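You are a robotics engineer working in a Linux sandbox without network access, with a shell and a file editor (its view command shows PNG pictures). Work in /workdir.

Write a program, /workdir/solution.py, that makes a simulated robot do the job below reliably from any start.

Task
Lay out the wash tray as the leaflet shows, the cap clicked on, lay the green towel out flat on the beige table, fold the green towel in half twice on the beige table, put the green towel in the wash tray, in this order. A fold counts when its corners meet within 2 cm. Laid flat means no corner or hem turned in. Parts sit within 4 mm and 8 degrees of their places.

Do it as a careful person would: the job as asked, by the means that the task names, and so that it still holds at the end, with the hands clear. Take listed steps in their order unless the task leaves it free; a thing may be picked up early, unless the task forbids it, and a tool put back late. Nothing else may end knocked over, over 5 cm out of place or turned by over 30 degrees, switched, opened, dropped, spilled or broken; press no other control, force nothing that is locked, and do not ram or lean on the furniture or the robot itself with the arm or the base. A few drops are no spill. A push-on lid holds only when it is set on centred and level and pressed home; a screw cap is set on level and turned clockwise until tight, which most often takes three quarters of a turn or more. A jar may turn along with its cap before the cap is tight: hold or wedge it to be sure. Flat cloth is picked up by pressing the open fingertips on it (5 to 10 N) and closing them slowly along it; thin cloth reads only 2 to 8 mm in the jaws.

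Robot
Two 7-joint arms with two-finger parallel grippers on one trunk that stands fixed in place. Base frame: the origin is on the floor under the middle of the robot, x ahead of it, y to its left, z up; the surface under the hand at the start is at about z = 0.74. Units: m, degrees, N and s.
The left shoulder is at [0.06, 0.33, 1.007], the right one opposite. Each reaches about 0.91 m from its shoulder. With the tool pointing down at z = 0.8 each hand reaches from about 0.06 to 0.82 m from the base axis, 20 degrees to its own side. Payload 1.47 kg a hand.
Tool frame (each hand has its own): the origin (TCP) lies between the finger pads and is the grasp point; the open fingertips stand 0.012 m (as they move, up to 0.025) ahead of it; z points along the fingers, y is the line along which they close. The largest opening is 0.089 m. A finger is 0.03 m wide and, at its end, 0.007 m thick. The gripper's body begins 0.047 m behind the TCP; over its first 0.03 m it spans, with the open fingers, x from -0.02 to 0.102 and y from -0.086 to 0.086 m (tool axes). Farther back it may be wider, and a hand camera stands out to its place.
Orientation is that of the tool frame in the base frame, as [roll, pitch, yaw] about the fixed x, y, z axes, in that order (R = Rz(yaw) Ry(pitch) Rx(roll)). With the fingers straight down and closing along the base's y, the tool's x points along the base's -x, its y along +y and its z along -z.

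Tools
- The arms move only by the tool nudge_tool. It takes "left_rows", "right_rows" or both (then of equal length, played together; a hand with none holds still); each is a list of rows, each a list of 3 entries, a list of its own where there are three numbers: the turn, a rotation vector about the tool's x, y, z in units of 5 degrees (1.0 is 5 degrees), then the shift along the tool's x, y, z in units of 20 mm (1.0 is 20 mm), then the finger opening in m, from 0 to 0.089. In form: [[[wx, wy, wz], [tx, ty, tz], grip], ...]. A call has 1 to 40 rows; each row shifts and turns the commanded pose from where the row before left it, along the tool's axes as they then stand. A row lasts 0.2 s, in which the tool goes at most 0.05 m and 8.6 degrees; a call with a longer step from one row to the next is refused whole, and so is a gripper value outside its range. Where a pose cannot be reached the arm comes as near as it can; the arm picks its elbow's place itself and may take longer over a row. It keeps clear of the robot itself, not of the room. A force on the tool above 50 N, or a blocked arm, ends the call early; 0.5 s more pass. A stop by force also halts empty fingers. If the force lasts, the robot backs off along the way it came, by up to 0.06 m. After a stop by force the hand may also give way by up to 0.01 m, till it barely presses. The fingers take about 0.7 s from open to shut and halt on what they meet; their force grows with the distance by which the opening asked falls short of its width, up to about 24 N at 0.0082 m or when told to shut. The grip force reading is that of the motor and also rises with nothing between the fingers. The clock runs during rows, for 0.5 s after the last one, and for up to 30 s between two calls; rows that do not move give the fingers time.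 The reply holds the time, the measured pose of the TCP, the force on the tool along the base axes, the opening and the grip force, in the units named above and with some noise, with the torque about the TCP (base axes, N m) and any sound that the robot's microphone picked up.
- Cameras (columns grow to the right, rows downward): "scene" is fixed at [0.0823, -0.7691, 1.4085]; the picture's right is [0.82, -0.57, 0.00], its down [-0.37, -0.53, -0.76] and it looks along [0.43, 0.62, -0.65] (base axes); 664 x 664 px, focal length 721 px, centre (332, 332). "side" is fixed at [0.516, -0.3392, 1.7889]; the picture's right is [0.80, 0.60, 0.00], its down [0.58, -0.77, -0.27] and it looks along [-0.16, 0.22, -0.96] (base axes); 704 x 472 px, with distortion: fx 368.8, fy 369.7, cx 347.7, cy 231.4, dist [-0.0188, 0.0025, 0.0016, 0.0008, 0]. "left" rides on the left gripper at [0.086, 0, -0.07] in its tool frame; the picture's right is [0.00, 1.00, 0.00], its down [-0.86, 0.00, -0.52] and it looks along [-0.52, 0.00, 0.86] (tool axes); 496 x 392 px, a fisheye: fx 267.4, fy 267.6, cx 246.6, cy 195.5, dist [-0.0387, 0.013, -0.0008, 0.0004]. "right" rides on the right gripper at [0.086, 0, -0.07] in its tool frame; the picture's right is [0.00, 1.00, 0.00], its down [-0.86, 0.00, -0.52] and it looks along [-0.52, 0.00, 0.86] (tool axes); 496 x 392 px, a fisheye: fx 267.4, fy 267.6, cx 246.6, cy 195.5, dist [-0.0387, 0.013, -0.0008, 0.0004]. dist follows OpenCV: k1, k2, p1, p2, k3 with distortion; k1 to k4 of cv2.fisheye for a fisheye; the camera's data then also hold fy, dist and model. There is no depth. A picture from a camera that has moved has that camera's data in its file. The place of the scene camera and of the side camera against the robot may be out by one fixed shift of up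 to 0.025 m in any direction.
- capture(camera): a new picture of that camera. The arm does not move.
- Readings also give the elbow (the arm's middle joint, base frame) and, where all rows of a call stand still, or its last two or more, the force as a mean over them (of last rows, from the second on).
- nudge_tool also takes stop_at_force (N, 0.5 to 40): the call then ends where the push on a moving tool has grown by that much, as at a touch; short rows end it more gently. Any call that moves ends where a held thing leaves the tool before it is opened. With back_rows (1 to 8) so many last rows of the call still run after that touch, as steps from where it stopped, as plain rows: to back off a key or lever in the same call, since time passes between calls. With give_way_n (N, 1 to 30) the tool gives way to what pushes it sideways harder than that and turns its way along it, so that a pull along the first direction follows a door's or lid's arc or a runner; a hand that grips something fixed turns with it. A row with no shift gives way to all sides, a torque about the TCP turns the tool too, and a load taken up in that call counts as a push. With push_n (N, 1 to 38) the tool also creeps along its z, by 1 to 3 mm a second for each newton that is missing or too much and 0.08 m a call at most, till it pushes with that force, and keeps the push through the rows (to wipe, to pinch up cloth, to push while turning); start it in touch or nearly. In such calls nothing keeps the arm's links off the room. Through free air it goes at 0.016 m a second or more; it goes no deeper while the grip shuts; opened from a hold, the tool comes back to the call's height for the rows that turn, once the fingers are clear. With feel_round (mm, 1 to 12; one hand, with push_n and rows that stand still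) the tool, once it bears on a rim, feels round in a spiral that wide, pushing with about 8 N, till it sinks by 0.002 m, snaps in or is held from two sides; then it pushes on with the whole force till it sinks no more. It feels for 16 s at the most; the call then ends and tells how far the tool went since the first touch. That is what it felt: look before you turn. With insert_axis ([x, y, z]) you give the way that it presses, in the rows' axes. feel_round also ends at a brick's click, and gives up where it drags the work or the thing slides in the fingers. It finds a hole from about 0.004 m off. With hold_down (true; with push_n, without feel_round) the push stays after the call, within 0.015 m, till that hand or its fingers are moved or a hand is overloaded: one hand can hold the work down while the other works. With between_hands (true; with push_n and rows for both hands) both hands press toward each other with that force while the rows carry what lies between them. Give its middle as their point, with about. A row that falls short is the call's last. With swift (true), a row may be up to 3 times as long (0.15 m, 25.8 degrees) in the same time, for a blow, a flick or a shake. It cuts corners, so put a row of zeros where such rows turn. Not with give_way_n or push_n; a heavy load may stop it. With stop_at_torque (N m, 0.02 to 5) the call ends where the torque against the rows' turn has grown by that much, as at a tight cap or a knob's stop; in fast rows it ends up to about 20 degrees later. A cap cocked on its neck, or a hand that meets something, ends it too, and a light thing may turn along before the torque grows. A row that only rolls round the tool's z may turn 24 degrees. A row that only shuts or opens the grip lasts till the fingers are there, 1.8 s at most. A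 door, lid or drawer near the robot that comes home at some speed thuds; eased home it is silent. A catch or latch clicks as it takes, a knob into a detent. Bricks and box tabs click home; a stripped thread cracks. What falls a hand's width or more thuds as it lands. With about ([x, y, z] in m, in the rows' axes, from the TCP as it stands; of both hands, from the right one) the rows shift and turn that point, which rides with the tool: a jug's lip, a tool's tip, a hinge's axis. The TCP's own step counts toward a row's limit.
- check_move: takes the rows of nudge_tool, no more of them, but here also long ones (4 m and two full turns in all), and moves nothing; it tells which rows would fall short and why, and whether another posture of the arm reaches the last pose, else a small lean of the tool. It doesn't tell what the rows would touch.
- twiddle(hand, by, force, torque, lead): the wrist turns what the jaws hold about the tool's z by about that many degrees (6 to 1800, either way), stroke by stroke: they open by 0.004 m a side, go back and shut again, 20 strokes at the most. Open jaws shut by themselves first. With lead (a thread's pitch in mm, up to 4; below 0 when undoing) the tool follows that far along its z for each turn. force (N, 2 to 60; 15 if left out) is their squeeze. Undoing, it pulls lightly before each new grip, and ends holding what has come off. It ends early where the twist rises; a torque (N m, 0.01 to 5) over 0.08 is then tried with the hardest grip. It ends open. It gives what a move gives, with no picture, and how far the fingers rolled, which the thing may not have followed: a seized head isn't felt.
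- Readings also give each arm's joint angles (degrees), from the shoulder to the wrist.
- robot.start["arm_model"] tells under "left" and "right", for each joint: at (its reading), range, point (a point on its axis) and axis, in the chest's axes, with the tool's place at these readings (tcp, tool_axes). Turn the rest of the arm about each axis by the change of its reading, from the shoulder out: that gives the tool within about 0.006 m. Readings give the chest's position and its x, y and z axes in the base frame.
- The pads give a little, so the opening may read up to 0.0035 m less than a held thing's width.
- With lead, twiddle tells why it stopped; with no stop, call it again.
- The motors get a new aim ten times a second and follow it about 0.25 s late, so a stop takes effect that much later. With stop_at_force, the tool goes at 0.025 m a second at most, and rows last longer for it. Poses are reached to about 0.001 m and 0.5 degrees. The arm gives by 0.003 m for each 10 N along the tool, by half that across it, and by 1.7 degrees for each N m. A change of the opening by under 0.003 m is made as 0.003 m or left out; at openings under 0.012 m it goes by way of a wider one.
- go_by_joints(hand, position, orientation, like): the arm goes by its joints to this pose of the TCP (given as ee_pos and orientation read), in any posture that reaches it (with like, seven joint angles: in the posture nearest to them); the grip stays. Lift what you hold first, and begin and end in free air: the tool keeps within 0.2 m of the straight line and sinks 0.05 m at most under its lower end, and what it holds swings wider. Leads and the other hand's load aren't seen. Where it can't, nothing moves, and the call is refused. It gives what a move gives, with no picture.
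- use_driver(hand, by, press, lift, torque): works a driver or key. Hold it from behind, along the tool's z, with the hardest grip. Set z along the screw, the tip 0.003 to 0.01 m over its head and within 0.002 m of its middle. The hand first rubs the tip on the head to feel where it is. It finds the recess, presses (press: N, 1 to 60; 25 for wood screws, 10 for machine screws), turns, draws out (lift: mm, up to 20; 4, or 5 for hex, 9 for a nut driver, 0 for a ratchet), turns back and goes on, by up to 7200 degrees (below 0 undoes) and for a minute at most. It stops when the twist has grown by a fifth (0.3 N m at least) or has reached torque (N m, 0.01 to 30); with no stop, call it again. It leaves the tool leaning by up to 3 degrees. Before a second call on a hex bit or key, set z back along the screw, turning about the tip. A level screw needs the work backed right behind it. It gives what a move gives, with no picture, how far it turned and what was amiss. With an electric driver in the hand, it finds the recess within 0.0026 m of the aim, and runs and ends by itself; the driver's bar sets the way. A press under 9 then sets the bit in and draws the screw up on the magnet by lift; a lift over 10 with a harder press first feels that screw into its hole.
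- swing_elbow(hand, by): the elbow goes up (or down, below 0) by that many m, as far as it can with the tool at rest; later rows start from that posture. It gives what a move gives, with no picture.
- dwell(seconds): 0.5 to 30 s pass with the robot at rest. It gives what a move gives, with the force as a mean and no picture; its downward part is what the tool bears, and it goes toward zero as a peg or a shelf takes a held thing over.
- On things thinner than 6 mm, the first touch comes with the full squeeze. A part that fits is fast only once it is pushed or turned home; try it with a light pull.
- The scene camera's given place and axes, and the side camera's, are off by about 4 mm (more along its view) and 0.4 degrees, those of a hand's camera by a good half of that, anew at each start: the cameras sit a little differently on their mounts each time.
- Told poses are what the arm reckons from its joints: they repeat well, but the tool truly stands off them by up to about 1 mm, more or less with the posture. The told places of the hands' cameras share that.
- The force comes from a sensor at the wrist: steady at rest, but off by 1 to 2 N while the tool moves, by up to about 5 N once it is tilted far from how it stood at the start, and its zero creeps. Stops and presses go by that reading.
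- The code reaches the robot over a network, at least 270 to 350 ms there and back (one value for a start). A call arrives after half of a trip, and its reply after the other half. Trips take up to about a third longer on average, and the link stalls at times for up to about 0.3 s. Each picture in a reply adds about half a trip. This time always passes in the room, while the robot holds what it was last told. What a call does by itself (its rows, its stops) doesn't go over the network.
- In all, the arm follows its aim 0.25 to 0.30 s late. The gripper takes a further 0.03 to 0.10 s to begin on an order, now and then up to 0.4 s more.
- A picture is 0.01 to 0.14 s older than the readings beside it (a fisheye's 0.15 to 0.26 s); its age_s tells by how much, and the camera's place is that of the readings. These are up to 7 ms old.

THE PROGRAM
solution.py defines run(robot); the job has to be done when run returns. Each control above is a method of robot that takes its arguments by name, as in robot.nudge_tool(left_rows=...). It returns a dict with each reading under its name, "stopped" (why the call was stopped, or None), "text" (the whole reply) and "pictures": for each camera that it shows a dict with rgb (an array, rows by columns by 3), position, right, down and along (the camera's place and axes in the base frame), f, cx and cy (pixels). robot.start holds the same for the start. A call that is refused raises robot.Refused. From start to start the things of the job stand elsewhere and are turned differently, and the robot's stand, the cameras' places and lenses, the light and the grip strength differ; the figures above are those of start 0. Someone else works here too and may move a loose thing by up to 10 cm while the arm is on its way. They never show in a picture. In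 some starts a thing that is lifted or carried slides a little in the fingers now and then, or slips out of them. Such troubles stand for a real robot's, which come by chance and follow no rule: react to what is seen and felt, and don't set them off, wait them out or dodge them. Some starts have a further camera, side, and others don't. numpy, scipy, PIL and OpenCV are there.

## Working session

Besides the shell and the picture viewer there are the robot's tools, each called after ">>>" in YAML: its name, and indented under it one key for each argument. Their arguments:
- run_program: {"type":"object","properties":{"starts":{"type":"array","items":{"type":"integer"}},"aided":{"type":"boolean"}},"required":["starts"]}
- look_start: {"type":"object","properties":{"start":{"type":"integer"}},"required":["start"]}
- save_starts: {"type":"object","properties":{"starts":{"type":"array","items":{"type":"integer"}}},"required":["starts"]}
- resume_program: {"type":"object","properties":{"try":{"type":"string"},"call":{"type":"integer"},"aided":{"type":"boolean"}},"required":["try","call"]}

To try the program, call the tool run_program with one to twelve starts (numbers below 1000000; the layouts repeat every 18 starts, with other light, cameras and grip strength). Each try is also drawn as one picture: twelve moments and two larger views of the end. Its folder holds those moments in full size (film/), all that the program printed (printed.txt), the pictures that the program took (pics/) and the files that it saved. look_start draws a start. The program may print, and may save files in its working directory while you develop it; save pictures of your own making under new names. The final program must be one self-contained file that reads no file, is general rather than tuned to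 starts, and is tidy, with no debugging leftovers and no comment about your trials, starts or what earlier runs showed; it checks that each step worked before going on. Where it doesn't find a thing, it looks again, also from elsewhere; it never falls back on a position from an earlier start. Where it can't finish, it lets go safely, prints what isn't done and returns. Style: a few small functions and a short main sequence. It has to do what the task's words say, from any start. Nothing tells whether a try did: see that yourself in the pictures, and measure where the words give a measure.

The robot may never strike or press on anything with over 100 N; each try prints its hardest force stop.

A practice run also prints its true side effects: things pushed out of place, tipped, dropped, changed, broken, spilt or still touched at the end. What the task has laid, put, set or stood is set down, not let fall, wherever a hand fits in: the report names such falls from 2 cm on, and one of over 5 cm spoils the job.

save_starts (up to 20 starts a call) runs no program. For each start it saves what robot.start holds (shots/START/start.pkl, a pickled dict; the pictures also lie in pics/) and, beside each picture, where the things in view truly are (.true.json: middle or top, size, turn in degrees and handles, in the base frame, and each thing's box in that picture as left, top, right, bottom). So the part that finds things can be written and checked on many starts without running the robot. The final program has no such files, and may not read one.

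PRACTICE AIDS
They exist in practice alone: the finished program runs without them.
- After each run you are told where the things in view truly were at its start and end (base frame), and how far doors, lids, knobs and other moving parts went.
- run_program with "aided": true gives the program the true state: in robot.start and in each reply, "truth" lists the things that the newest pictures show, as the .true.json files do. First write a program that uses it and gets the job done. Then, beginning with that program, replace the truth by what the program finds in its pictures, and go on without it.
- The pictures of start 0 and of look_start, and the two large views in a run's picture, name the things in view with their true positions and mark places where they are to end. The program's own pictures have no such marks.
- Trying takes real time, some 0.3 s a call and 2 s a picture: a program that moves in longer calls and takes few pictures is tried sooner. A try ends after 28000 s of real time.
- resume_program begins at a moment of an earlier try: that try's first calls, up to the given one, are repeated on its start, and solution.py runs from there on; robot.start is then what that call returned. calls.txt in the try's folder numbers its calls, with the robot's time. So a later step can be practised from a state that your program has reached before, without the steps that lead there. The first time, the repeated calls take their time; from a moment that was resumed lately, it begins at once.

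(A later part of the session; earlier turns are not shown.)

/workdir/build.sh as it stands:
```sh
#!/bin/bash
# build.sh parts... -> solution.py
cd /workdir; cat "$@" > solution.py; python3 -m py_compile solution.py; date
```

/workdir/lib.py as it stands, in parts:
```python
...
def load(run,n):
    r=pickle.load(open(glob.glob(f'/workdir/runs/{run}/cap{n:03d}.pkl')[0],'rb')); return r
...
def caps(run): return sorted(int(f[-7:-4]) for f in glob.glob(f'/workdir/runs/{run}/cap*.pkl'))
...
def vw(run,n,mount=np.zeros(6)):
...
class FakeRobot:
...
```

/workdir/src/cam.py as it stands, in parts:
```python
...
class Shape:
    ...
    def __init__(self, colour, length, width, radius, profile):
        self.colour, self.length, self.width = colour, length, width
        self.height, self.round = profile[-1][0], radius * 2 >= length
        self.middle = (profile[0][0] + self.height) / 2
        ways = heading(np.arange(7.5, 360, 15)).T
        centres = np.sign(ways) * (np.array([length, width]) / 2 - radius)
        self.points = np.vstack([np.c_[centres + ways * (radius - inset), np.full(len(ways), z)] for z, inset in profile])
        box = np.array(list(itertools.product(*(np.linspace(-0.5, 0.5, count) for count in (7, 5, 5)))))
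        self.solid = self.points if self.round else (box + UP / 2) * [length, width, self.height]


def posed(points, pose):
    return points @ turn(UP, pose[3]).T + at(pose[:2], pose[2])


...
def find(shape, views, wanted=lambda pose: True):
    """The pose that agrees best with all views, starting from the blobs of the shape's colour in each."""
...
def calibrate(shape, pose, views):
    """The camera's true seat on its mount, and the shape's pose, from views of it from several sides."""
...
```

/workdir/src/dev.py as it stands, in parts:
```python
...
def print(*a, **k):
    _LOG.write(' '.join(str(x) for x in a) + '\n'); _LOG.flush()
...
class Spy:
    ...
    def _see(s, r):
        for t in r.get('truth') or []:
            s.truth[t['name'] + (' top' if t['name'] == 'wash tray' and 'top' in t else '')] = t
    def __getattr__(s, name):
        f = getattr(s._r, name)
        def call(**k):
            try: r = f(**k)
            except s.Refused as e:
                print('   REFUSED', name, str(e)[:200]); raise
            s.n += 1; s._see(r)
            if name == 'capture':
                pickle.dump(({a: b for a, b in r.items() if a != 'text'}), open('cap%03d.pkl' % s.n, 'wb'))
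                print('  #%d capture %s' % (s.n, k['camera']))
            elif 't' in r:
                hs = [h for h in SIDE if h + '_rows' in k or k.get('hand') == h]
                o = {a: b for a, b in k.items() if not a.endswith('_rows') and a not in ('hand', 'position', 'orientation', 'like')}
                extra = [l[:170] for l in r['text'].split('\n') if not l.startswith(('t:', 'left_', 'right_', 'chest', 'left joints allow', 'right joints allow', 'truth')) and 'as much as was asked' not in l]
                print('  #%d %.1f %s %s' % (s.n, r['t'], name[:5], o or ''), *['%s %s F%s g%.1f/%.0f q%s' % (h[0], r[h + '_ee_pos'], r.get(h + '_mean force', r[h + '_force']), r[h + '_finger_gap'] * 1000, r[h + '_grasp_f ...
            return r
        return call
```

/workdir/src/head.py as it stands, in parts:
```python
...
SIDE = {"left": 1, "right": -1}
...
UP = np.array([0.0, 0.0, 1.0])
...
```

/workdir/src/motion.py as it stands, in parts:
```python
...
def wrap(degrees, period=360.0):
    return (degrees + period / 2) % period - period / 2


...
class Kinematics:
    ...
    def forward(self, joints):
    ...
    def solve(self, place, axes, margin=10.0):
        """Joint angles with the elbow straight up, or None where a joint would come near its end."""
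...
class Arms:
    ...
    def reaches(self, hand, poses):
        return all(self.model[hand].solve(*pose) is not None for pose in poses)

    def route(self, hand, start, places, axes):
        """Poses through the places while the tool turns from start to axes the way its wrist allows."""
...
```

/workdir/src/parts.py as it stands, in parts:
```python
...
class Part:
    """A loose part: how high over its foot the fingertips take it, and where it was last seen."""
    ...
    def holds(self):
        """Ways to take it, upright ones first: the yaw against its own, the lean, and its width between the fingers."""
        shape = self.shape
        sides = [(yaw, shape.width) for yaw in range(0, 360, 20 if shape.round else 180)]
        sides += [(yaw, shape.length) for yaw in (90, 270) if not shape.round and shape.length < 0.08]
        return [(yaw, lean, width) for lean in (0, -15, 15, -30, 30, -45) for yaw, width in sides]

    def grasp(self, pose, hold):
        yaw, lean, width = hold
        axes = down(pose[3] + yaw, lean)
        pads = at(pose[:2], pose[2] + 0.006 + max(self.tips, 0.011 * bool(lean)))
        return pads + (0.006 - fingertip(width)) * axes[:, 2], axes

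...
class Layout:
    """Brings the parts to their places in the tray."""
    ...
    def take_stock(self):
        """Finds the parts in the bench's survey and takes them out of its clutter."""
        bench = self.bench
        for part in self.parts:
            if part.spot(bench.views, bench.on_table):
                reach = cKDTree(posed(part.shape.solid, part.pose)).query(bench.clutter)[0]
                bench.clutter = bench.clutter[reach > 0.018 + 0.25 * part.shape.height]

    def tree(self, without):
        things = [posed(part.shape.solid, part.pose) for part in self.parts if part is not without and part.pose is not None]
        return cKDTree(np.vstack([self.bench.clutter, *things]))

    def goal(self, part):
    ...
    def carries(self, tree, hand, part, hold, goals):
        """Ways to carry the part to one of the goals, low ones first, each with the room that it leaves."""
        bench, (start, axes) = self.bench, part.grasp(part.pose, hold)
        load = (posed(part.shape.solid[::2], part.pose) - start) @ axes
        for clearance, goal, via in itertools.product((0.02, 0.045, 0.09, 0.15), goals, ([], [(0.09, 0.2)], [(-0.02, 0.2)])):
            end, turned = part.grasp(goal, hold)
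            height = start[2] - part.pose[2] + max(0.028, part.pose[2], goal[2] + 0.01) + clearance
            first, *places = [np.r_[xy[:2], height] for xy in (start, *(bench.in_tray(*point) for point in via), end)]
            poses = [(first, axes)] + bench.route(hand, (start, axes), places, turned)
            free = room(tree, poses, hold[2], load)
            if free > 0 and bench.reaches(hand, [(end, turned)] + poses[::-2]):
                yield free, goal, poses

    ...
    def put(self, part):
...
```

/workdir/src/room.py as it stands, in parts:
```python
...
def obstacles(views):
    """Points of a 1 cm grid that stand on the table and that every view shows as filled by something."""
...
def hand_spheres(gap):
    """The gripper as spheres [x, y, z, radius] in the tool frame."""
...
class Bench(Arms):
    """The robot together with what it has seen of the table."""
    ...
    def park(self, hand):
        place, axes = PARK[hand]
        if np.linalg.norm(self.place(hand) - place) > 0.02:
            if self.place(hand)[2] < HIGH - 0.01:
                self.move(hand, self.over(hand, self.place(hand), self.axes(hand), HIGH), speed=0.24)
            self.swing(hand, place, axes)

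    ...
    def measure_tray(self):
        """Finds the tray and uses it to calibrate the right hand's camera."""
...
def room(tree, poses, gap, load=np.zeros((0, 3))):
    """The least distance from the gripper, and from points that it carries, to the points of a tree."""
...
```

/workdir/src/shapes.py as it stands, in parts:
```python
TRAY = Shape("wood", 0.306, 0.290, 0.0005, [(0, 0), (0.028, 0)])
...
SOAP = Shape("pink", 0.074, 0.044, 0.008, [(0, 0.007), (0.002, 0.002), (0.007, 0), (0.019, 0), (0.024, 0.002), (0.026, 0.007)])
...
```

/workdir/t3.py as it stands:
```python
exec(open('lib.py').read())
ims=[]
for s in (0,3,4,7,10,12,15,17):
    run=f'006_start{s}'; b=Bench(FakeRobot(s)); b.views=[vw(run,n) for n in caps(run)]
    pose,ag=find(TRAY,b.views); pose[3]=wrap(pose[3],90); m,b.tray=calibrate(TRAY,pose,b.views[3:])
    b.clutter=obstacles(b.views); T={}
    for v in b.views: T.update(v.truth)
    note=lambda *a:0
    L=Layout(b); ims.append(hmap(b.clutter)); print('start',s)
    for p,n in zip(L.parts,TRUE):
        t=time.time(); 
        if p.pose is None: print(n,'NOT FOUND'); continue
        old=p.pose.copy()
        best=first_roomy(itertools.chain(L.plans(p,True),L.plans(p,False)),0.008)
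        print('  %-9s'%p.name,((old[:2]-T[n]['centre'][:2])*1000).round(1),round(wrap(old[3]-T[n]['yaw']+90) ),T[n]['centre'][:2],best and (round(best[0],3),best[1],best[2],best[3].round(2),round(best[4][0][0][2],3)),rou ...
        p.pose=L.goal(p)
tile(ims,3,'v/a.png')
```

```bash
cd /workdir && cat > t4.py <<'E'
exec(open('lib.py').read())
for s in (0,4,12):
    run=f'006_start{s}'; b=Bench(FakeRobot(s)); b.views=[vw(run,n) for n in caps(run)]
    pose,ag=find(TRAY,b.views); pose[3]=wrap(pose[3],90); m,b.tray=calibrate(TRAY,pose,b.views[3:])
    b.clutter=obstacles(b.views); note=lambda *a:0
    L=Layout(b); p=L.parts[0]; tree=L.tree(p); print(s,p.pose)
    for hold in p.holds()[:2]:
        place,axes=p.grasp(p.pose,hold); sp=hand_spheres(hold[2]+.02); c=place+sp[:,:3]@axes.T
        d,i=tree.query(c); k=(d-sp[:,3]).argmin(); print(hold,sp[k],d[k]-sp[k,3],tree.data[i[k]],b.reaches('right',[(place,axes)]))
        for f,g,poses in list(L.carries(tree,'right',p,hold,[L.goal(p),L.goal(p)+[0,0,0,180]]))[:8]:
            start,ax=p.grasp(p.pose,hold); load=(posed(p.shape.solid[::2],p.pose)-start)@ax
            sp2=np.vstack([hand_spheres(hold[2]),np.c_[load,0*load[:,0]]]); c=np.array([pl+sp2[:,:3]@a.T for pl,a in poses]); d,i=tree.query(c); e=d-sp2[:,3]; k=np.unravel_index(e.argmin(),e.shape)
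            print('   ',round(f,3),g[3].round(),poses[0][0][2].round(3),k[0],sp2[k[1]],tree.data[i[k]])
    if s==4:
        p=L.parts[1]
        for hold in p.holds():
            place,axes=p.grasp(p.pose,hold)
            r=[[b.model[h].solve(place-k*axes[:,2],axes) is not None for k in (0,.11)] for h in SIDE]
            if np.any(r): print(hold,r,room(L.tree(p),[(place,axes)],hold[2]))
E
python3 t4.py
```

```text
0 [ 0.5285 -0.1666  0.     29.0236]
(0, 0, 0.058) [ 0.    -0.047 -0.015  0.015] 0.01552114465131376 [ 0.54 -0.18  0.78] False
    0.002 90.0 0.821 2 [-0.03   -0.0145  0.0137 -0.    ] [ 0.54 -0.17  0.78]
    0.005 90.0 0.846 3 [-0.045  -0.0145  0.0269 -0.    ] [ 0.55 -0.16  0.79]
    0.002 270.0 0.846 2 [-0.007 -0.034  0.012  0.008] [ 0.54 -0.18  0.78]
    0.002 270.0 0.891 2 [-0.015  -0.      0.0312 -0.    ] [ 0.52 -0.16  0.78]
    0.001 270.0 0.891 1 [-0.007 -0.034  0.012  0.008] [ 0.54 -0.18  0.78]
    0.003 270.0 0.951 1 [-0.      0.0145  0.0137 -0.    ] [ 0.51 -0.16  0.78]
    0.001 270.0 0.951 1 [-0.007 -0.034  0.012  0.008] [ 0.54 -0.18  0.78]
(180, 0, 0.058) [ 0.     0.047 -0.015  0.015] 0.015521144651313736 [ 0.54 -0.18  0.78] True
    0.001 90.0 0.821 7 [-0.015  -0.029   0.0312 -0.    ] [ 0.48 -0.25  0.77]
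    0.002 90.0 0.821 2 [0.03   0.0145 0.0137 0.    ] [ 0.54 -0.17  0.78]
    0.002 90.0 0.821 0 [0.015  0.     0.0312 0.    ] [ 0.54 -0.16  0.79]
    0.002 270.0 0.821 0 [0.015  0.     0.0312 0.    ] [ 0.54 -0.16  0.79]
    0.002 270.0 0.821 0 [0.015  0.     0.0312 0.    ] [ 0.54 -0.16  0.79]
    0.001 90.0 0.846 2 [ 0.007 -0.034  0.012  0.008] [ 0.51 -0.16  0.78]
    0.005 90.0 0.846 3 [0.045  0.0145 0.0269 0.    ] [ 0.55 -0.16  0.79]
    0.003 90.0 0.846 2 [0.045  0.029  0.0137 0.    ] [ 0.53 -0.17  0.78]Traceback (most recent call last):
  File "/workdir/t4.py", line 3, in <module>
    run=f'006_start{s}'; b=Bench(FakeRobot(s)); b.views=[vw(run,n) for n in caps(run)]
                                                         ~~^^^^^^^
  File "<string>", line 30, in vw
TypeError: 'numpy.ndarray' object is not callable
```

```bash
cd /workdir && python3 - <<'E'
s=open('src/parts.py').read()
a=s.index("                reach = cKDTree(posed"); b=s.index("    def tree(self")
s=s[:a]+'''                beside = cKDTree(posed(part.shape.solid, part.pose)[:, :2]).query(bench.clutter[:, :2])[0] < 0.022
                bench.clutter = bench.clutter[~beside]

'''+s[b:]
s=s.replace("bench.route(hand, (start, axes), places, turned)","bench.route(hand, (first, axes), places, turned)").replace("[(end, turned)] + poses[::-2]","[(end, turned), poses[0]] + poses[::-2]")
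open('src/parts.py','w').write(s)
s=open('src/cam.py').read()
s=s.replace('''        box = np.array(list(itertools.product(*(np.linspace(-0.5, 0.5, count) for count in (7, 5, 5)))))
        self.solid = self.points if self.round else (box + UP / 2) * [length, width, self.height]
''','''        box = np.array(list(itertools.product(*(np.linspace(-0.5, 0.5, count) for count in (7, 5, 7)))))
        box = box[np.hypot(box[:, 0], box[:, 1]) < (0.57 if self.round else 1)]
        self.solid = (box + UP / 2) * [length, width, self.height]
''')
open('src/cam.py','w').write(s)
E
sed -i 's/load=(posed/ld=(posed/; s/np.c_\[load,0\*load\[:,0\]\]/np.c_[ld,0*ld[:,0]]/; s/for s in (0,4,12)/for s in (4,)/' t4.py; python3 t4.py | tail -20; python3 t3.py | sed 's/np.float64//g; s/array//g'
```

```text
    0.02 90.0 0.821 11 [0.015  0.     0.0312 0.    ] [ 0.6  -0.36  0.77]
    0.02 90.0 0.821 8 [0.015  0.     0.0312 0.    ] [ 0.6  -0.31  0.77]
    0.02 90.0 0.821 12 [0.045  0.029  0.0312 0.    ] [ 0.56 -0.39  0.77]
    0.02 270.0 0.821 6 [-0.015   0.029   0.0312 -0.    ] [ 0.59 -0.32  0.77]
    0.02 270.0 0.821 6 [-0.03    0.0145  0.0312 -0.    ] [ 0.57 -0.3   0.77]
    0.02 270.0 0.821 11 [0.015  0.029  0.0312 0.    ] [ 0.6  -0.32  0.77]
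    0.045 90.0 0.846 11 [0.015  0.     0.0312 0.    ] [ 0.6  -0.36  0.77]
    0.045 90.0 0.846 8 [0.015  0.     0.0312 0.    ] [ 0.6  -0.31  0.77]
(180, 0, 0.058) [ 0.    -0.047 -0.015  0.015] 0.025286357030291813 [ 0.56 -0.3   0.77] True
    0.02 90.0 0.821 11 [-0.015  -0.      0.0312 -0.    ] [ 0.6  -0.36  0.77]
    0.02 90.0 0.821 8 [-0.015  -0.      0.0312 -0.    ] [ 0.6  -0.31  0.77]
    0.02 90.0 0.821 12 [-0.045  -0.029   0.0312 -0.    ] [ 0.56 -0.39  0.77]
    0.02 270.0 0.821 6 [-0.015   0.029   0.0312 -0.    ] [ 0.59 -0.32  0.77]
    0.02 270.0 0.821 10 [-0.015   0.029   0.0312 -0.    ] [ 0.57 -0.34  0.77]
    0.02 270.0 0.821 11 [ 0.045  -0.029   0.0312  0.    ] [ 0.62 -0.34  0.77]
    0.045 90.0 0.846 11 [-0.015  -0.      0.0312 -0.    ] [ 0.6  -0.36  0.77]
    0.045 90.0 0.846 8 [-0.015  -0.      0.0312 -0.    ] [ 0.6  -0.31  0.77]
(90, -30, 0.074) [[False, True], [False, True]] 0.01373387699881741
(270, 30, 0.074) [[False, True], [False, True]] 0.013733876998817389
(90, -45, 0.074) [[False, True], [False, True]] -0.005276186447211541
start 0
  soap dish [ 0.5 -0.6] -91 [0.528, -0.166] ((0.02), 'right', (180, 0, 0.058), ([ 0.5 , -0.31,  0.02, 89.96]), (0.821)) 0.0
  soap      [0.9 0.5] -90 [0.727, 0.026] ((0.018), 'right', (180, -15, 0.044), ([ 0.48, -0.16,  0.  , 20.68]), (0.825)) 0.1
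  scrubber  [0.1 1.8] -1 [0.603, -0.041] ((0.02), 'right', (0, 0, 0.032), ([  0.5 ,  -0.4 ,   0.02, 179.96]), (0.854)) 0.1
  bottle    [-1.6 -0.7] -3 [0.631, 0.252] ((0.014), 'left', (240, 0, 0.05), ([   0.48,   -0.16,    0.  , -156.85]), (0.857)) 1.3
  cap       [ 1.1 -0.5] -167 [0.737, -0.072] ((0.015), 'right', (320, -15, 0.033), ([  0.48,  -0.16,   0.  , 166.93]), (0.893)) 1.4
start 3
  soap dish [ 0.9 -0.1] -90 [0.62, -0.194] ((0.008), 'right', (180, -30, 0.058), ([ 0.42, -0.16,  0.  , 95.11]), (0.818)) 0.4
  soap      [-0.3  0.2] 90 [0.65, -0.037] ((0.016), 'right', (0, 0, 0.044), ([ 0.5 , -0.31,  0.02, 89.97]), (0.83)) 0.0
  scrubber  [-0.4  1.3] -180 [0.65, 0.084] ((0.017), 'right', (0, -15, 0.032), ([  0.6 ,  -0.04,   0.  , 163.61]), (0.828)) 0.1
  bottle    [0.  1.3] -46 [0.758, 0.059] ((0.066), 'left', (60, -15, 0.05), ([ 0.6 , -0.04,  0.  , 25.49]), (0.856)) 0.3
  cap       [0.4 0.4] -170 [0.547, -0.138] ((0.035), 'right', (0, 0, 0.033), ([  0.5 ,  -0.48,   0.09, 179.97]), (0.916)) 0.2
start 4
  soap dish [0.9 0.2] 90 [0.57, -0.219] ((0.02), 'right', (0, 0, 0.058), ([ 0.6 , -0.36,  0.02, 90.01]), (0.821)) 0.0
  soap      [0.7 0.4] -91 [0.862, -0.022] None 0.2
  scrubber  [-1.2 -0.1] 4 [0.654, 0.01] ((0.018), 'right', (0, 0, 0.032), ([  0.6 ,  -0.45,   0.02, 180.01]), (0.854)) 0.1
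  bottle    [ 0.9 -1.3] 4 [0.757, 0.058] ((0.025), 'left', (140, -15, 0.05), ([  0.58,  -0.21,   0.  , -63.92]), (0.856)) 0.4
  cap       [ 0.9 -0.1] -116 [0.711, -0.078] ((0.035), 'right', (0, 0, 0.033), ([  0.6 ,  -0.53,   0.09, 180.01]), (0.916)) 0.1
start 7
  soap dish [0.5 0.3] -90 [0.632, 0.001] ((0.02), 'right', (0, 0, 0.058), ([ 0.6 , -0.16,  0.02, 90.16]), (0.821)) 0.0
  soap      [-0.8  0.2] 90 [0.657, 0.11] ((0.044), 'left', (0, 0, 0.044), ([ 0.63, -0.01,  0.  , 65.92]), (0.825)) 0.1
  scrubber  [2.2 1.7] -3 [0.783, 0.158] ((0.02), 'left', (90, -15, 0.076), ([ 0.63, -0.01,  0.  , 53.56]), (0.82)) 0.1
  bottle    [ 1.2 -1.1] 2 [0.68, 0.238] ((0.067), 'left', (20, 0, 0.05), ([  0.63,  -0.01,   0.  , -21.55]), (0.857)) 0.1
  cap       [2.6 3.2] 178 [0.755, 0.363] ((0.036), 'left', (0, 0, 0.033), ([ 0.63, -0.01,  0.  , 54.75]), (0.817)) 0.1
start 10
  soap dish [1.2 0.3] 90 [0.714, -0.108] ((0.016), 'right', (180, 0, 0.058), ([ 0.55, -0.36,  0.02, 90.07]), (0.821)) 0.1
  soap      [-1.1  0.6] -91 [0.508, -0.226] ((0.016), 'right', (0, 0, 0.044), ([ 0.55, -0.36,  0.02, 90.07]), (0.83)) 0.0
  scrubber  [-2.  -0.9] 179 [0.723, 0.006] ((0.006), 'left', (0, -15, 0.032), ([ 0.52, -0.21,  0.  , 86.39]), (0.828)) 4.2
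  bottle    [-2.   0.4] -3 [0.635, 0.049] ((0.024), 'right', (0, 0, 0.05), ([  0.55,  -0.53,   0.01, 180.07]), (0.882)) 0.0
  cap       [-1.4 -0.2] -82 [0.628, 0.138] ((0.016), 'right', (140, -15, 0.033), ([ 0.52, -0.21,  0.  , 64.18]), (0.823)) 8.4
start 12
  soap dish [-0.  -0.7] -90 [0.538, 0.004] ((0.008), 'right', (180, -15, 0.058), ([ 0.59, -0.06,  0.  ,  7.08]), (0.82)) 0.2
  soap      [ 0.9 -1.7] -89 [0.68, 0.043] ((0.01), 'left', (90, 0, 0.074), ([  0.59,  -0.06,   0.  , 130.96]), (0.819)) 0.1
  scrubber  [-2.4 -1.2] 0 [0.556, 0.261] ((0.013), 'left', (0, 0, 0.032), ([ 0.59, -0.06,  0.  , 61.86]), (0.829)) 0.1
  bottle    [0.4 0.5] 4 [0.675, 0.171] ((0.052), 'left', (0, 0, 0.05), ([  0.59,  -0.06,   0.  , -18.71]), (0.857)) 0.1
  cap       [0. 0.] 108 [0.758, 0.261] ((0.046), 'left', (0, 0, 0.033), ([ 0.59, -0.06,  0.  , 58.48]), (0.817)) 0.1
start 15
  soap dish [-0.7  0.5] 91 [0.586, -0.116] ((0.02), 'right', (180, 0, 0.058), ([ 0.5 , -0.26,  0.02, 90.09]), (0.821)) 0.0
  soap      [ 0.3 -0.8] -90 [0.569, 0.136] ((0.016), 'right', (0, 0, 0.044), ([ 0.5 , -0.26,  0.02, 90.09]), (0.83)) 0.0
  scrubber  [ 1.  -1.5] 175 [0.577, 0.042] ((0.024), 'right', (0, 0, 0.032), ([  0.5 ,  -0.35,   0.02, 180.09]), (0.854)) 0.1
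  bottle    [ 1.7 -1.2] 12 [0.713, 0.164] ((0.067), 'left', (0, 0, 0.05), ([   0.53,   -0.11,    0.  , -137.51]), (0.857)) 0.1
  cap       [-1.1 -0.1] -119 [0.44, 0.228] ((0.013), 'right', (40, 0, 0.033), ([  0.5 ,  -0.43,   0.09, 180.09]), (0.916)) 0.4
start 17
  soap dish [ 0.7 -1. ] 90 [0.477, -0.015] ((0.02), 'right', (0, 0, 0.058), ([ 0.5 , -0.21,  0.02, 90.24]), (0.821)) 0.0
  soap      [-0.7 -0.1] 90 [0.659, 0.322] ((0.018), 'left', (0, 0, 0.044), ([ 0.53, -0.06,  0.  ,  9.43]), (0.825)) 0.0
  scrubber  [-2.7  0.9] -1 [0.592, 0.107] ((0.024), 'right', (0, 0, 0.032), ([  0.5 ,  -0.3 ,   0.02, 180.24]), (0.854)) 0.1
  bottle    [-2.   0.4] -1 [0.744, 0.092] ((0.036), 'left', (0, -15, 0.05), ([  0.53,  -0.06,   0.  , 136.7 ]), (0.856)) 0.2
  cap       [1.4 0.6] 38 [0.56, 0.208] ((0.056), 'left', (0, 0, 0.033), ([  0.53,  -0.06,   0.  , 117.77]), (0.817)) 0.1
```

```bash
cd /workdir && cat > t4.py <<'E'
exec(open('lib.py').read())
b=Bench(FakeRobot(4)); print(b.model['right'].limits)
p=Part('soap',SOAP,0.014); 
import json
T={t['name']:t for f in glob.glob('shots/4/pics/*.true.json') for t in json.load(open(f))['things']}
print(T['pink soap'])
pose=np.array([.862,-.022,0,T['pink soap']['yaw']])
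for yaw in (0,90,180,270):
  for lean in (-30,-45,-52,-60):
    place,axes=p.grasp(pose,(yaw,lean,.074))
    for h in SIDE:
        m=b.model[h]
        j=m.solve(place,axes,margin=0)
        if j is not None: print(yaw,lean,h,j.round(),room(cKDTree([[0,0,0]]),[(place,axes)],.089))
# max wrist reach vs j4
m=b.model['right']
for j4 in (10,15,20,25,30,40):
    t,_,pts,_=m.forward(np.array([0,30,0,j4,0,70,0.])); print(j4,np.linalg.norm(pts[5]-pts[1]))
E
python3 t4.py
```

```text
[[-175.  175.]
 [-116.  118.]
 [-175.  175.]
 [  -3.  181.]
 [-175.  175.]
 [ -95.  178.]
 [-175.  175.]]
{'name': 'pink soap', 'centre': [0.862, -0.022, 0.753], 'size': [0.074, 0.044, 0.026], 'yaw': -93.0, 'tilt': 0, 'foot_top_z': [0.74, 0.766], 'box': [173, 301, 203, 318]}
270 -45 right [ 24.  83.   0.  32. -41.  29.  56.] 0.04183783143731103
270 -52 right [ 23.  80.   0.  40. -62.  23.  77.] 0.030219482463666257
270 -60 right [ 23.  79.   0.  42. -87.  22. 100.] 0.014296533798142795
10 0.6447029036850659
15 0.6472511584187832
20 0.6485758294064278
25 0.6486743433712092
30 0.6475465089589695
40 0.6416229373724127
```

```bash
cd /workdir && sed -i 's/for lean in (0, -15, 15, -30, 30, -45)/for lean in (0, -15, 15, -30, 30, -42, -54)/' src/parts.py && python3 - <<'E'
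s=open('src/dev.py').read()
s=s.replace('''            s.truth[t['name'] + (' top' if t['name'] == 'wash tray' and 'top' in t else '')] = t
''','''            key = t['name'] + (' top' if t['name'] == 'wash tray' and 'top' in t else '')
            old = s.truth.get(key); s.truth[key] = t
            if old and t['name'].split()[-1] in ('dish', 'soap', 'scrubber', 'cap', 'tray') + (('bottle',) if 'lotion' in key else ()) and 'centre' in t and (old['centre'], old.get('yaw'), old.get('tilt')) != (t['centre'], t.get('yaw'), t.get('tilt')):
                print('     TRUE', key, t['centre'], t.get('yaw'), t.get('tilt'))
            if key == 'green towel' and (not old or old['own_corners'] != t['own_corners']):
                print('     TRUE towel', t['own_corners'], t['top_z'], t['lies_open'], {k: v for k, v in t.items() if k not in ('name', 'centre', 'corners', 'own_corners', 'top_z', 'lies_open', 'box')} or '')
''')
s=s.replace("            s.n += 1; s._see(r)\n","            s.n += 1\n").replace("            return r\n","            s._see(r)\n            return r\n")
open('src/dev.py','w').write(s)
E
cat > ea.py <<'E'
def run(robot):
    import traceback
    robot = Spy(robot); b = Bench(robot)
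    try:
        b.measure_tray(); print('tray', b.tray, b.mount['right']*1000)
        L = Layout(b)
        for part in L.parts: L.put(part)
        b.park('right')
    except Exception:
        print(traceback.format_exc())
E
./build.sh src/{head,motion,cam,shapes,room,parts,dev}.py ea.py
```

```text
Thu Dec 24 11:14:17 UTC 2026
```

>>> run_program:
  starts: [0,3,4,7,10,12]
  aided: true

```text
start 0: the program ran to its end; ended at 256 s after 143 calls; force stops 0; side effects: none; picture: runs/007_start0/film.png
truly, at the start (base frame, m): white soap dish middle [0.528, -0.166, 0.749], turned -150.0 degrees; pink soap middle [0.727, 0.026, 0.753], turned -154.0 degrees; orange hand scrubber middle [0.603, -0.041, 0.755], turned -97.0 degrees; yellow lotion bottle middle [0.631, 0.252, 0.793], turned -22.0 degrees; white push cap middle [0.737, -0.072, 0.751], turned 62.0 degrees; green towel middle [0.339, 0.038, 0.766], its own corners [[0.343, 0.023, 0.743], [0.319, -0.077, 0.755], [0.277, 0.118, 0.743], [0.441, 0.013, 0.753]], 23% lying open; beige table top [0.547, 0.183, 0.74], turned 90.0 degrees; wash tray top [0.351, -0.39, 0.746], turned 90.0 degrees; pink fridge bottle middle [0.445, 0.26, 0.815], turned 90.0 degrees; pink fridge bottle middle [0.54, 0.26, 0.815], turned 90.0 degrees; steel brush cup middle [0.35, 0.25, 0.77], turned -90.0 degrees; pink fridge bottle middle [0.54, 0.35, 0.815], turned 90.0 degrees; small yellow funnel middle [0.445, 0.35, 0.775], turned 90.0 degrees; short bottle brush middle [0.272, 0.295, 0.806], turned -90.0 degrees; small yellow funnel middle [0.35, 0.34, 0.775], turned 90.0 degrees; black funnel peg middle [0.295, 0.425, 0.795], turned -90.0 degrees
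truly, at the end (base frame, m): white soap dish middle [0.5, -0.305, 0.769], turned -90.0 degrees; pink soap middle [0.5, -0.305, 0.777], turned -90.0 degrees; orange hand scrubber middle [0.503, -0.398, 0.773], turned -90.0 degrees; yellow lotion bottle middle [0.631, 0.252, 0.793], turned -22.0 degrees; white push cap middle [0.737, -0.072, 0.751], turned 62.0 degrees; green towel middle [0.339, 0.038, 0.766], its own corners [[0.343, 0.023, 0.743], [0.319, -0.077, 0.755], [0.277, 0.118, 0.743], [0.441, 0.013, 0.753]], 23% lying open; beige table top [0.547, 0.183, 0.74], turned 90.0 degrees; wash tray top [0.351, -0.39, 0.746], turned 90.0 degrees; wash tray middle [0.395, -0.39, 0.754], turned -90.0 degrees; wash tray leaflet middle [0.706, -0.331, 0.873], turned -89.0 degrees; pink fridge bottle middle [0.445, 0.26, 0.815], turned 90.0 degrees; black funnel peg middle [0.295, 0.425, 0.795], turned -90.0 degrees; pink fridge bottle middle [0.54, 0.35, 0.815], turned 90.0 degrees; black funnel peg middle [0.295, 0.48, 0.795], turned -90.0 degrees; small yellow funnel middle [0.35, 0.34, 0.775], turned 90.0 degrees; short bottle brush middle [0.272, 0.295, 0.806], turned -90.0 degrees

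start 3: the program ran to its end; ended at 303 s after 137 calls; force stops 0; side effects: none; picture: runs/007_start3/film.png
truly, at the start (base frame, m): white soap dish middle [0.62, -0.194, 0.749], turned -97.0 degrees; pink soap middle [0.65, -0.037, 0.753], turned 96.0 degrees; orange hand scrubber middle [0.65, 0.084, 0.755], turned 80.0 degrees; yellow lotion bottle middle [0.758, 0.059, 0.793], turned 175.0 degrees; white push cap middle [0.547, -0.138, 0.751], turned -34.0 degrees; green towel middle [0.368, 0.038, 0.763], its own corners [[0.359, 0.021, 0.743], [0.316, -0.07, 0.749], [0.361, 0.155, 0.746], [0.468, -0.001, 0.743]], 25% lying open; beige table top [0.547, 0.183, 0.74], turned 90.0 degrees; wash tray top [0.351, -0.39, 0.746], turned 90.0 degrees; pink fridge bottle middle [0.445, 0.26, 0.815], turned 90.0 degrees; pink fridge bottle middle [0.54, 0.26, 0.815], turned 90.0 degrees; pink fridge bottle middle [0.54, 0.35, 0.815], turned 90.0 degrees; steel brush cup middle [0.35, 0.25, 0.77], turned -90.0 degrees; small yellow funnel middle [0.445, 0.35, 0.775], turned 90.0 degrees; small yellow funnel middle [0.35, 0.34, 0.775], turned 90.0 degrees; short bottle brush middle [0.272, 0.295, 0.806], turned -90.0 degrees; wash tray middle [0.395, -0.39, 0.754], turned -90.0 degrees
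truly, at the end (base frame, m): white soap dish middle [0.494, -0.306, 0.769], turned -90.0 degrees; pink soap middle [0.65, -0.037, 0.753], turned 96.0 degrees; orange hand scrubber middle [0.65, 0.084, 0.755], turned 80.0 degrees; yellow lotion bottle middle [0.758, 0.059, 0.793], turned 175.0 degrees; white push cap middle [0.547, -0.138, 0.751], turned -34.0 degrees; green towel middle [0.368, 0.038, 0.763], its own corners [[0.359, 0.021, 0.743], [0.316, -0.07, 0.749], [0.361, 0.155, 0.746], [0.468, -0.001, 0.743]], 25% lying open; beige table top [0.547, 0.183, 0.74], turned 90.0 degrees; wash tray top [0.344, -0.391, 0.746], turned 90.0 degrees; wash tray middle [0.389, -0.391, 0.754], turned -90.0 degrees; wash tray leaflet middle [0.775, -0.323, 0.873], turned -89.0 degrees; pink fridge bottle middle [0.445, 0.26, 0.815], turned 90.0 degrees; black funnel peg middle [0.295, 0.425, 0.795], turned -90.0 degrees; pink fridge bottle middle [0.54, 0.35, 0.815], turned 90.0 degrees; black funnel peg middle [0.295, 0.48, 0.795], turned -90.0 degrees; small yellow funnel middle [0.35, 0.34, 0.775], turned 90.0 degrees; short bottle brush middle [0.272, 0.295, 0.806], turned -90.0 degrees

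start 4: the program ran to its end; ended at 311 s after 147 calls; force stops 0; side effects: none; picture: runs/007_start4/film.png
truly, at the start (base frame, m): white soap dish middle [0.57, -0.219, 0.749], turned 161.0 degrees; pink soap middle [0.862, -0.022, 0.753], turned -93.0 degrees; orange hand scrubber middle [0.654, 0.01, 0.755], turned -104.0 degrees; yellow lotion bottle middle [0.757, 0.058, 0.793], turned 47.0 degrees; white push cap middle [0.711, -0.078, 0.751], turned -62.0 degrees; green towel middle [0.445, -0.024, 0.761], its own corners [[0.448, -0.047, 0.743], [0.383, -0.134, 0.751], [0.428, 0.036, 0.743], [0.564, -0.083, 0.749]], 27% lying open; beige table top [0.647, 0.133, 0.74], turned 90.0 degrees; wash tray top [0.451, -0.44, 0.746], turned 90.0 degrees; wash tray middle [0.495, -0.44, 0.754], turned -90.0 degrees; pink fridge bottle middle [0.545, 0.21, 0.815], turned 90.0 degrees; short bottle brush middle [0.372, 0.245, 0.806], turned -90.0 degrees; steel brush cup middle [0.45, 0.2, 0.77], turned -90.0 degrees; small yellow funnel middle [0.45, 0.29, 0.775], turned 90.0 degrees; pink fridge bottle middle [0.64, 0.21, 0.815], turned 90.0 degrees; black funnel peg middle [0.395, 0.375, 0.795], turned -90.0 degrees; small yellow funnel middle [0.545, 0.3, 0.775], turned 90.0 degrees
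truly, at the end (base frame, m): white soap dish middle [0.596, -0.357, 0.769], turned 90.0 degrees; pink soap middle [0.862, -0.022, 0.753], turned -93.0 degrees; orange hand scrubber middle [0.654, 0.01, 0.755], turned -104.0 degrees; yellow lotion bottle middle [0.757, 0.058, 0.793], turned 47.0 degrees; white push cap middle [0.711, -0.078, 0.751], turned -62.0 degrees; green towel middle [0.445, -0.024, 0.761], its own corners [[0.448, -0.047, 0.743], [0.383, -0.134, 0.751], [0.428, 0.036, 0.743], [0.564, -0.083, 0.749]], 27% lying open; beige table top [0.647, 0.133, 0.74], turned 90.0 degrees; wash tray top [0.445, -0.442, 0.746], turned 90.0 degrees; wash tray middle [0.49, -0.442, 0.754], turned -90.0 degrees; wash tray leaflet middle [0.849, -0.395, 0.873], turned -90.0 degrees; black funnel peg middle [0.395, 0.375, 0.795], turned -90.0 degrees; black funnel peg middle [0.395, 0.43, 0.795], turned -90.0 degrees; white bottle peg middle [0.395, 0.49, 0.803], turned -90.0 degrees; white bottle peg middle [0.395, 0.555, 0.803], turned -90.0 degrees; short bottle brush middle [0.372, 0.245, 0.806], turned -90.0 degrees; peg strip middle [0.395, 0.5, 0.75], turned -90.0 degrees

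start 7: the program ran to its end; ended at 429 s after 223 calls; force stops 0; side effects: none; picture: runs/007_start7/film.png
truly, at the start (base frame, m): white soap dish middle [0.632, 0.001, 0.749], turned -94.0 degrees; pink soap middle [0.657, 0.11, 0.753], turned 76.0 degrees; orange hand scrubber middle [0.783, 0.158, 0.755], turned 164.0 degrees; yellow lotion bottle middle [0.68, 0.238, 0.793], turned 89.0 degrees; white push cap middle [0.755, 0.363, 0.751], turned 0.0 degrees; green towel middle [0.418, 0.208, 0.763], its own corners [[0.423, 0.192, 0.743], [0.358, 0.104, 0.751], [0.387, 0.301, 0.743], [0.531, 0.151, 0.747]], 25% lying open; beige table top [0.647, 0.333, 0.74], turned 90.0 degrees; wash tray top [0.451, -0.24, 0.746], turned 90.0 degrees; pink fridge bottle middle [0.545, 0.41, 0.815], turned 90.0 degrees; steel brush cup middle [0.45, 0.4, 0.77], turned -90.0 degrees; short bottle brush middle [0.372, 0.445, 0.806], turned -90.0 degrees; pink fridge bottle middle [0.64, 0.41, 0.815], turned 90.0 degrees; small yellow funnel middle [0.45, 0.49, 0.775], turned 90.0 degrees; small yellow funnel middle [0.545, 0.5, 0.775], turned 90.0 degrees; pink fridge bottle middle [0.64, 0.5, 0.815], turned 90.0 degrees; black funnel peg middle [0.395, 0.575, 0.795], turned -90.0 degrees
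truly, at the end (base frame, m): white soap dish middle [0.601, -0.154, 0.769], turned -89.0 degrees; pink soap middle [0.6, -0.153, 0.777], turned 90.0 degrees; orange hand scrubber middle [0.603, -0.248, 0.773], turned -90.0 degrees; yellow lotion bottle middle [0.604, -0.33, 0.801], turned -148.0 degrees; white push cap middle [0.755, 0.363, 0.751], turned 0.0 degrees; green towel middle [0.418, 0.208, 0.763], its own corners [[0.423, 0.192, 0.743], [0.358, 0.104, 0.751], [0.387, 0.301, 0.743], [0.531, 0.151, 0.747]], 25% lying open; beige table top [0.647, 0.333, 0.74], turned 90.0 degrees; wash tray top [0.453, -0.241, 0.746], turned 91.0 degrees; wash tray middle [0.497, -0.241, 0.754], turned -89.0 degrees; wash tray leaflet middle [0.827, -0.189, 0.873], turned -93.0 degrees; short bottle brush middle [0.372, 0.445, 0.806], turned -90.0 degrees; pink fridge bottle middle [0.545, 0.41, 0.815], turned 90.0 degrees; steel brush cup middle [0.45, 0.4, 0.77], turned -90.0 degrees; small yellow funnel middle [0.45, 0.49, 0.775], turned 90.0 degrees; black funnel peg middle [0.395, 0.575, 0.795], turned -90.0 degrees; pink fridge bottle middle [0.64, 0.41, 0.815], turned 90.0 degrees

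start 10: the program ran to its end; ended at 419 s after 233 calls; force stops 0; side effects: none; picture: runs/007_start10/film.png
truly, at the start (base frame, m): white soap dish middle [0.714, -0.108, 0.749], turned 102.0 degrees; pink soap middle [0.508, -0.226, 0.753], turned -38.0 degrees; orange hand scrubber middle [0.723, 0.006, 0.755], turned 20.0 degrees; yellow lotion bottle middle [0.635, 0.049, 0.793], turned -127.0 degrees; white push cap middle [0.628, 0.138, 0.751], turned -99.0 degrees; green towel middle [0.428, 0.0, 0.766], its own corners [[0.427, -0.013, 0.743], [0.365, -0.095, 0.755], [0.425, 0.071, 0.743], [0.538, -0.047, 0.743]], 21% lying open; beige table top [0.597, 0.133, 0.74], turned 90.0 degrees; wash tray top [0.401, -0.44, 0.746], turned 90.0 degrees; pink fridge bottle middle [0.495, 0.21, 0.815], turned 90.0 degrees; pink fridge bottle middle [0.59, 0.21, 0.815], turned 90.0 degrees; steel brush cup middle [0.4, 0.2, 0.77], turned -90.0 degrees; short bottle brush middle [0.322, 0.245, 0.806], turned -90.0 degrees; pink fridge bottle middle [0.59, 0.3, 0.815], turned 90.0 degrees; small yellow funnel middle [0.4, 0.29, 0.775], turned 90.0 degrees; small yellow funnel middle [0.495, 0.3, 0.775], turned 90.0 degrees; black funnel peg middle [0.345, 0.375, 0.795], turned -90.0 degrees
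truly, at the end (base frame, m): white soap dish middle [0.551, -0.355, 0.769], turned 91.0 degrees; pink soap middle [0.553, -0.356, 0.777], turned -89.0 degrees; orange hand scrubber middle [0.554, -0.448, 0.773], turned 91.0 degrees; yellow lotion bottle middle [0.554, -0.53, 0.801], turned -95.0 degrees; white push cap middle [0.628, 0.138, 0.751], turned -99.0 degrees; green towel middle [0.428, 0.0, 0.766], its own corners [[0.427, -0.013, 0.743], [0.365, -0.095, 0.755], [0.425, 0.071, 0.743], [0.538, -0.047, 0.743]], 21% lying open; beige table top [0.597, 0.133, 0.74], turned 90.0 degrees; wash tray top [0.402, -0.441, 0.746], turned 91.0 degrees; wash tray middle [0.447, -0.441, 0.754], turned -89.0 degrees; wash tray leaflet middle [0.769, -0.394, 0.873], turned -92.0 degrees; black funnel peg middle [0.345, 0.375, 0.795], turned -90.0 degrees; black funnel peg middle [0.345, 0.43, 0.795], turned -90.0 degrees; white bottle peg middle [0.345, 0.49, 0.803], turned -90.0 degrees; white bottle peg middle [0.345, 0.555, 0.803], turned -90.0 degrees; small yellow funnel middle [0.4, 0.29, 0.775], turned 90.0 degrees; pink fridge bottle middle [0.495, 0.21, 0.815], turned 90.0 degrees

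start 12: the program ran to its end; ended at 326 s after 138 calls; force stops 0; side effects: none; picture: runs/007_start12/film.png
truly, at the start (base frame, m): white soap dish middle [0.538, 0.004, 0.749], turned -165.0 degrees; pink soap middle [0.68, 0.043, 0.753], turned -38.0 degrees; orange hand scrubber middle [0.556, 0.261, 0.755], turned 130.0 degrees; yellow lotion bottle middle [0.675, 0.171, 0.793], turned 89.0 degrees; white push cap middle [0.758, 0.261, 0.751], turned 71.0 degrees; green towel middle [0.426, 0.104, 0.764], its own corners [[0.425, 0.089, 0.743], [0.364, 0.004, 0.754], [0.385, 0.215, 0.743], [0.53, 0.055, 0.747]], 25% lying open; beige table top [0.597, 0.283, 0.74], turned 90.0 degrees; wash tray top [0.401, -0.29, 0.746], turned 90.0 degrees; pink fridge bottle middle [0.495, 0.36, 0.815], turned 90.0 degrees; pink fridge bottle middle [0.59, 0.36, 0.815], turned 90.0 degrees; steel brush cup middle [0.4, 0.35, 0.77], turned -90.0 degrees; pink fridge bottle middle [0.59, 0.45, 0.815], turned 90.0 degrees; short bottle brush middle [0.322, 0.395, 0.806], turned -90.0 degrees; small yellow funnel middle [0.4, 0.44, 0.775], turned 90.0 degrees; small yellow funnel middle [0.495, 0.45, 0.775], turned 90.0 degrees; wash tray middle [0.445, -0.29, 0.754], turned -90.0 degrees
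truly, at the end (base frame, m): white soap dish middle [0.553, -0.209, 0.773], turned -90.0 degrees; pink soap middle [0.68, 0.043, 0.753], turned -38.0 degrees; orange hand scrubber middle [0.556, 0.261, 0.755], turned 130.0 degrees; yellow lotion bottle middle [0.675, 0.171, 0.793], turned 89.0 degrees; white push cap middle [0.758, 0.261, 0.751], turned 71.0 degrees; green towel middle [0.426, 0.104, 0.764], its own corners [[0.425, 0.089, 0.743], [0.364, 0.004, 0.754], [0.385, 0.215, 0.743], [0.53, 0.055, 0.747]], 25% lying open; beige table top [0.597, 0.283, 0.74], turned 90.0 degrees; wash tray top [0.402, -0.284, 0.746], turned 89.0 degrees; wash tray middle [0.447, -0.284, 0.754], turned -91.0 degrees; wash tray leaflet middle [0.758, -0.235, 0.873], turned -93.0 degrees; pink fridge bottle middle [0.495, 0.36, 0.815], turned 90.0 degrees; short bottle brush middle [0.322, 0.395, 0.806], turned -90.0 degrees; steel brush cup middle [0.4, 0.35, 0.77], turned -90.0 degrees; small yellow funnel middle [0.4, 0.44, 0.775], turned 90.0 degrees; black funnel peg middle [0.345, 0.525, 0.795], turned -90.0 degrees; pink fridge bottle middle [0.59, 0.36, 0.815], turned 90.0 degrees
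```

```bash
cd /workdir; cat > lg.sh <<'E'
#!/bin/bash
# lg.sh run [from] [to]
sed 's/np.float64//g; s/array//g; s/  */ /g; s/\[ /[/g; s/ q\[[^]]*\]//g' runs/$1/log.txt | sed -n "${2:-1},${3:-9999}p" | cut -c1-${W:-230}
E
chmod +x lg.sh; ./lg.sh 007_start12 22 75
```

```text
 #21 capture right
 #22 45.8 nudge r [0.5219, -0.294, 1.0097] F[-0.1, -0.2, 0.1] g88.9/0 
 #23 48.8 go_by r [0.5431, -0.2944, 1.01] F[-0.6, -0.1, 0.2] g88.9/0 
 #24 50.3 nudge r [0.5436, -0.2948, 0.8905] F[-0.4, -0.1, 0.9] g88.9/0 
 #25 capture right
tray [0.4455 -0.2909 0. 0.0168] [2.8427 2.8159 -0.2306 1.4736 3.1977 -4.2159]
spot soap dish [0.538 0.0037 0. 14.6892] 0.91 [(0.91)]
spot soap [0.6811 0.0413 0. 142.3589] 1.0 [(1.0)]
spot scrubber [0.5539 0.2597 0. 41.1681] 0.88 [(0.88)]
spot bottle [0.6755 0.1713 0. 0.3508] 0.86 [(0.86)]
spot cap [0.7582 0.2607 0. 44.4426] 0.9 [(0.9)]
plan soap dish ((0.008132308968421962), 'right', (180, -30, 0.058), ([0.5855, -0.0609, 0. , 6.8884])) [0.5306 0.0018 0.8182]
 #26 55.0 nudge r [0.5431, -0.2945, 1.01] F[-0.4, -0.2, 0.3] g88.9/0 
 #27 57.4 go_by r [0.477, -0.0118, 1.0104] F[1.0, -0.3, 0.0] g88.9/0 
 #28 59.2 nudge r [0.4778, -0.0119, 0.8657] F[1.0, -0.3, 0.1] g88.9/0 
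 #29 capture right
spot soap dish [0.5373 0.002 0. 14.655 ] 0.85 [(0.85), (0.85)]
 #30 61.3 nudge r [0.5061, -0.0065, 0.8132] F[0.8, -0.3, -0.1] g88.9/0 
 #31 capture right
spot soap dish [0.5384 0.0023 0. 15.0919] 0.76 [(0.76), (0.76)]
 #32 63.4 nudge r [0.5165, -0.0044, 0.7959] F[1.2, -0.1, 0.0] g77.5/0 
 #33 65.5 nudge {'stop_at_force': 5} r [0.5303, 0.0011, 0.7701] F[1.1, -0.1, 0.1] g77.5/0 
 #34 67.2 nudge r [0.5301, 0.0011, 0.7702] F[1.05, -0.09, 0.08] g61.6/0 
 #35 69.2 nudge r [0.53, 0.0011, 0.7703] F[1.02, -0.1, 0.17] g58.0/27 
 #36 capture right
inhand (([0.5385, 0.0019, 0.0006, 15.1685]), (0.746031746031746)) [0.5384 0.0023 0. 15.0919]
 #37 73.8 nudge r [0.5782, -0.0624, 0.8179] F[0.8, -0.1, -1.0] g58.0/27 
 TRUE white soap dish [0.586, -0.061, 0.796] -173.0 1
 #38 capture right
 TRUE white soap dish [0.586, -0.061, 0.797] -173.0 1
inhand (([0.5862, -0.0626, 0.0489, 7.039 ]), (0.9047619047619048)) [0.5855 -0.0609 0.048 6.8884] tray (([0.4455, -0.2909, 0. , 0.0168]), 0.0)
 #39 75.6 nudge r [0.5784, -0.0616, 0.8013] F[0.9, -0.1, -0.5] g58.0/27 
 TRUE white soap dish [0.586, -0.06, 0.78] -173.0 0
 #40 79.1 nudge {'stop_at_force': 4} r [0.578, -0.0616, 0.7706] F[1.1, -0.4, 0.3] g58.0/26 STOP
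 TRUE white soap dish [0.586, -0.06, 0.749] -173.0 0
 #41 81.0 nudge r [0.5777, -0.0613, 0.7705] F[0.94, -0.18, -0.18] g69.9/0 
 #42 82.6 nudge r [0.5526, -0.0651, 0.8138] F[0.7, -0.2, -0.5] g69.9/0 
plan soap dish ((0.02002677697557679), 'right', (0, 0, 0.058), ([0.5505, -0.2076, 0.02 , 90.0168])) [0.5855 -0.0609 0.8212]
 #43 84.9 nudge r [0.5533, -0.0647, 1.0097] F[0.9, -0.3, -0.3] g69.9/0 
 #44 89.9 go_by r [0.5855, -0.0606, 1.0104] F[-0.2, -0.4, 0.1] g69.9/0 
 #45 92.3 nudge r [0.585, -0.0614, 0.8817] F[-0.2, -0.4, 0.3] g88.4/0 
 #46 capture right
spot soap dish [0.5852 -0.0611 0. 7.2114] 0.9 [(0.9), (0.9)]
 #47 94.7 nudge r [0.5854, -0.0612, 0.821] F[-0.1, -0.2, 0.1] g88.4/0 
 #48 capture right
spot soap dish [0.5865 -0.0605 0. 6.6973] 0.96 [(0.96), (0.96)]
 #49 96.9 nudge r [0.5864, -0.0603, 0.8013] F[-0.3, -0.3, 0.4] g77.5/0 
 #50 99.1 nudge {'stop_at_force': 5} r [0.5869, -0.0602, 0.7713] F[-0.2, -0.4, 0.5] g77.5/0 
 #51 101.7 nudge r [0.5869, -0.0601, 0.7704] F[-0.13, -0.25, 0.45] g61.6/0 
 #52 103.6 nudge r [0.587, -0.0602, 0.7707] F[-0.21, -0.28, 0.58] g58.0/27 
 #53 capture right
inhand (([0.5867, -0.06 , 0.0011, 6.6859]), (0.8028169014084507)) [0.5865 -0.0605 0. 6.6973]
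 #54 112.9 nudge r [0.5495, -0.2082, 0.8203] F[-0.1, 0.0, -0.4] g58.0/27 
 TRUE white soap dish [0.549, -0.208, 0.793] -90.0 1
```

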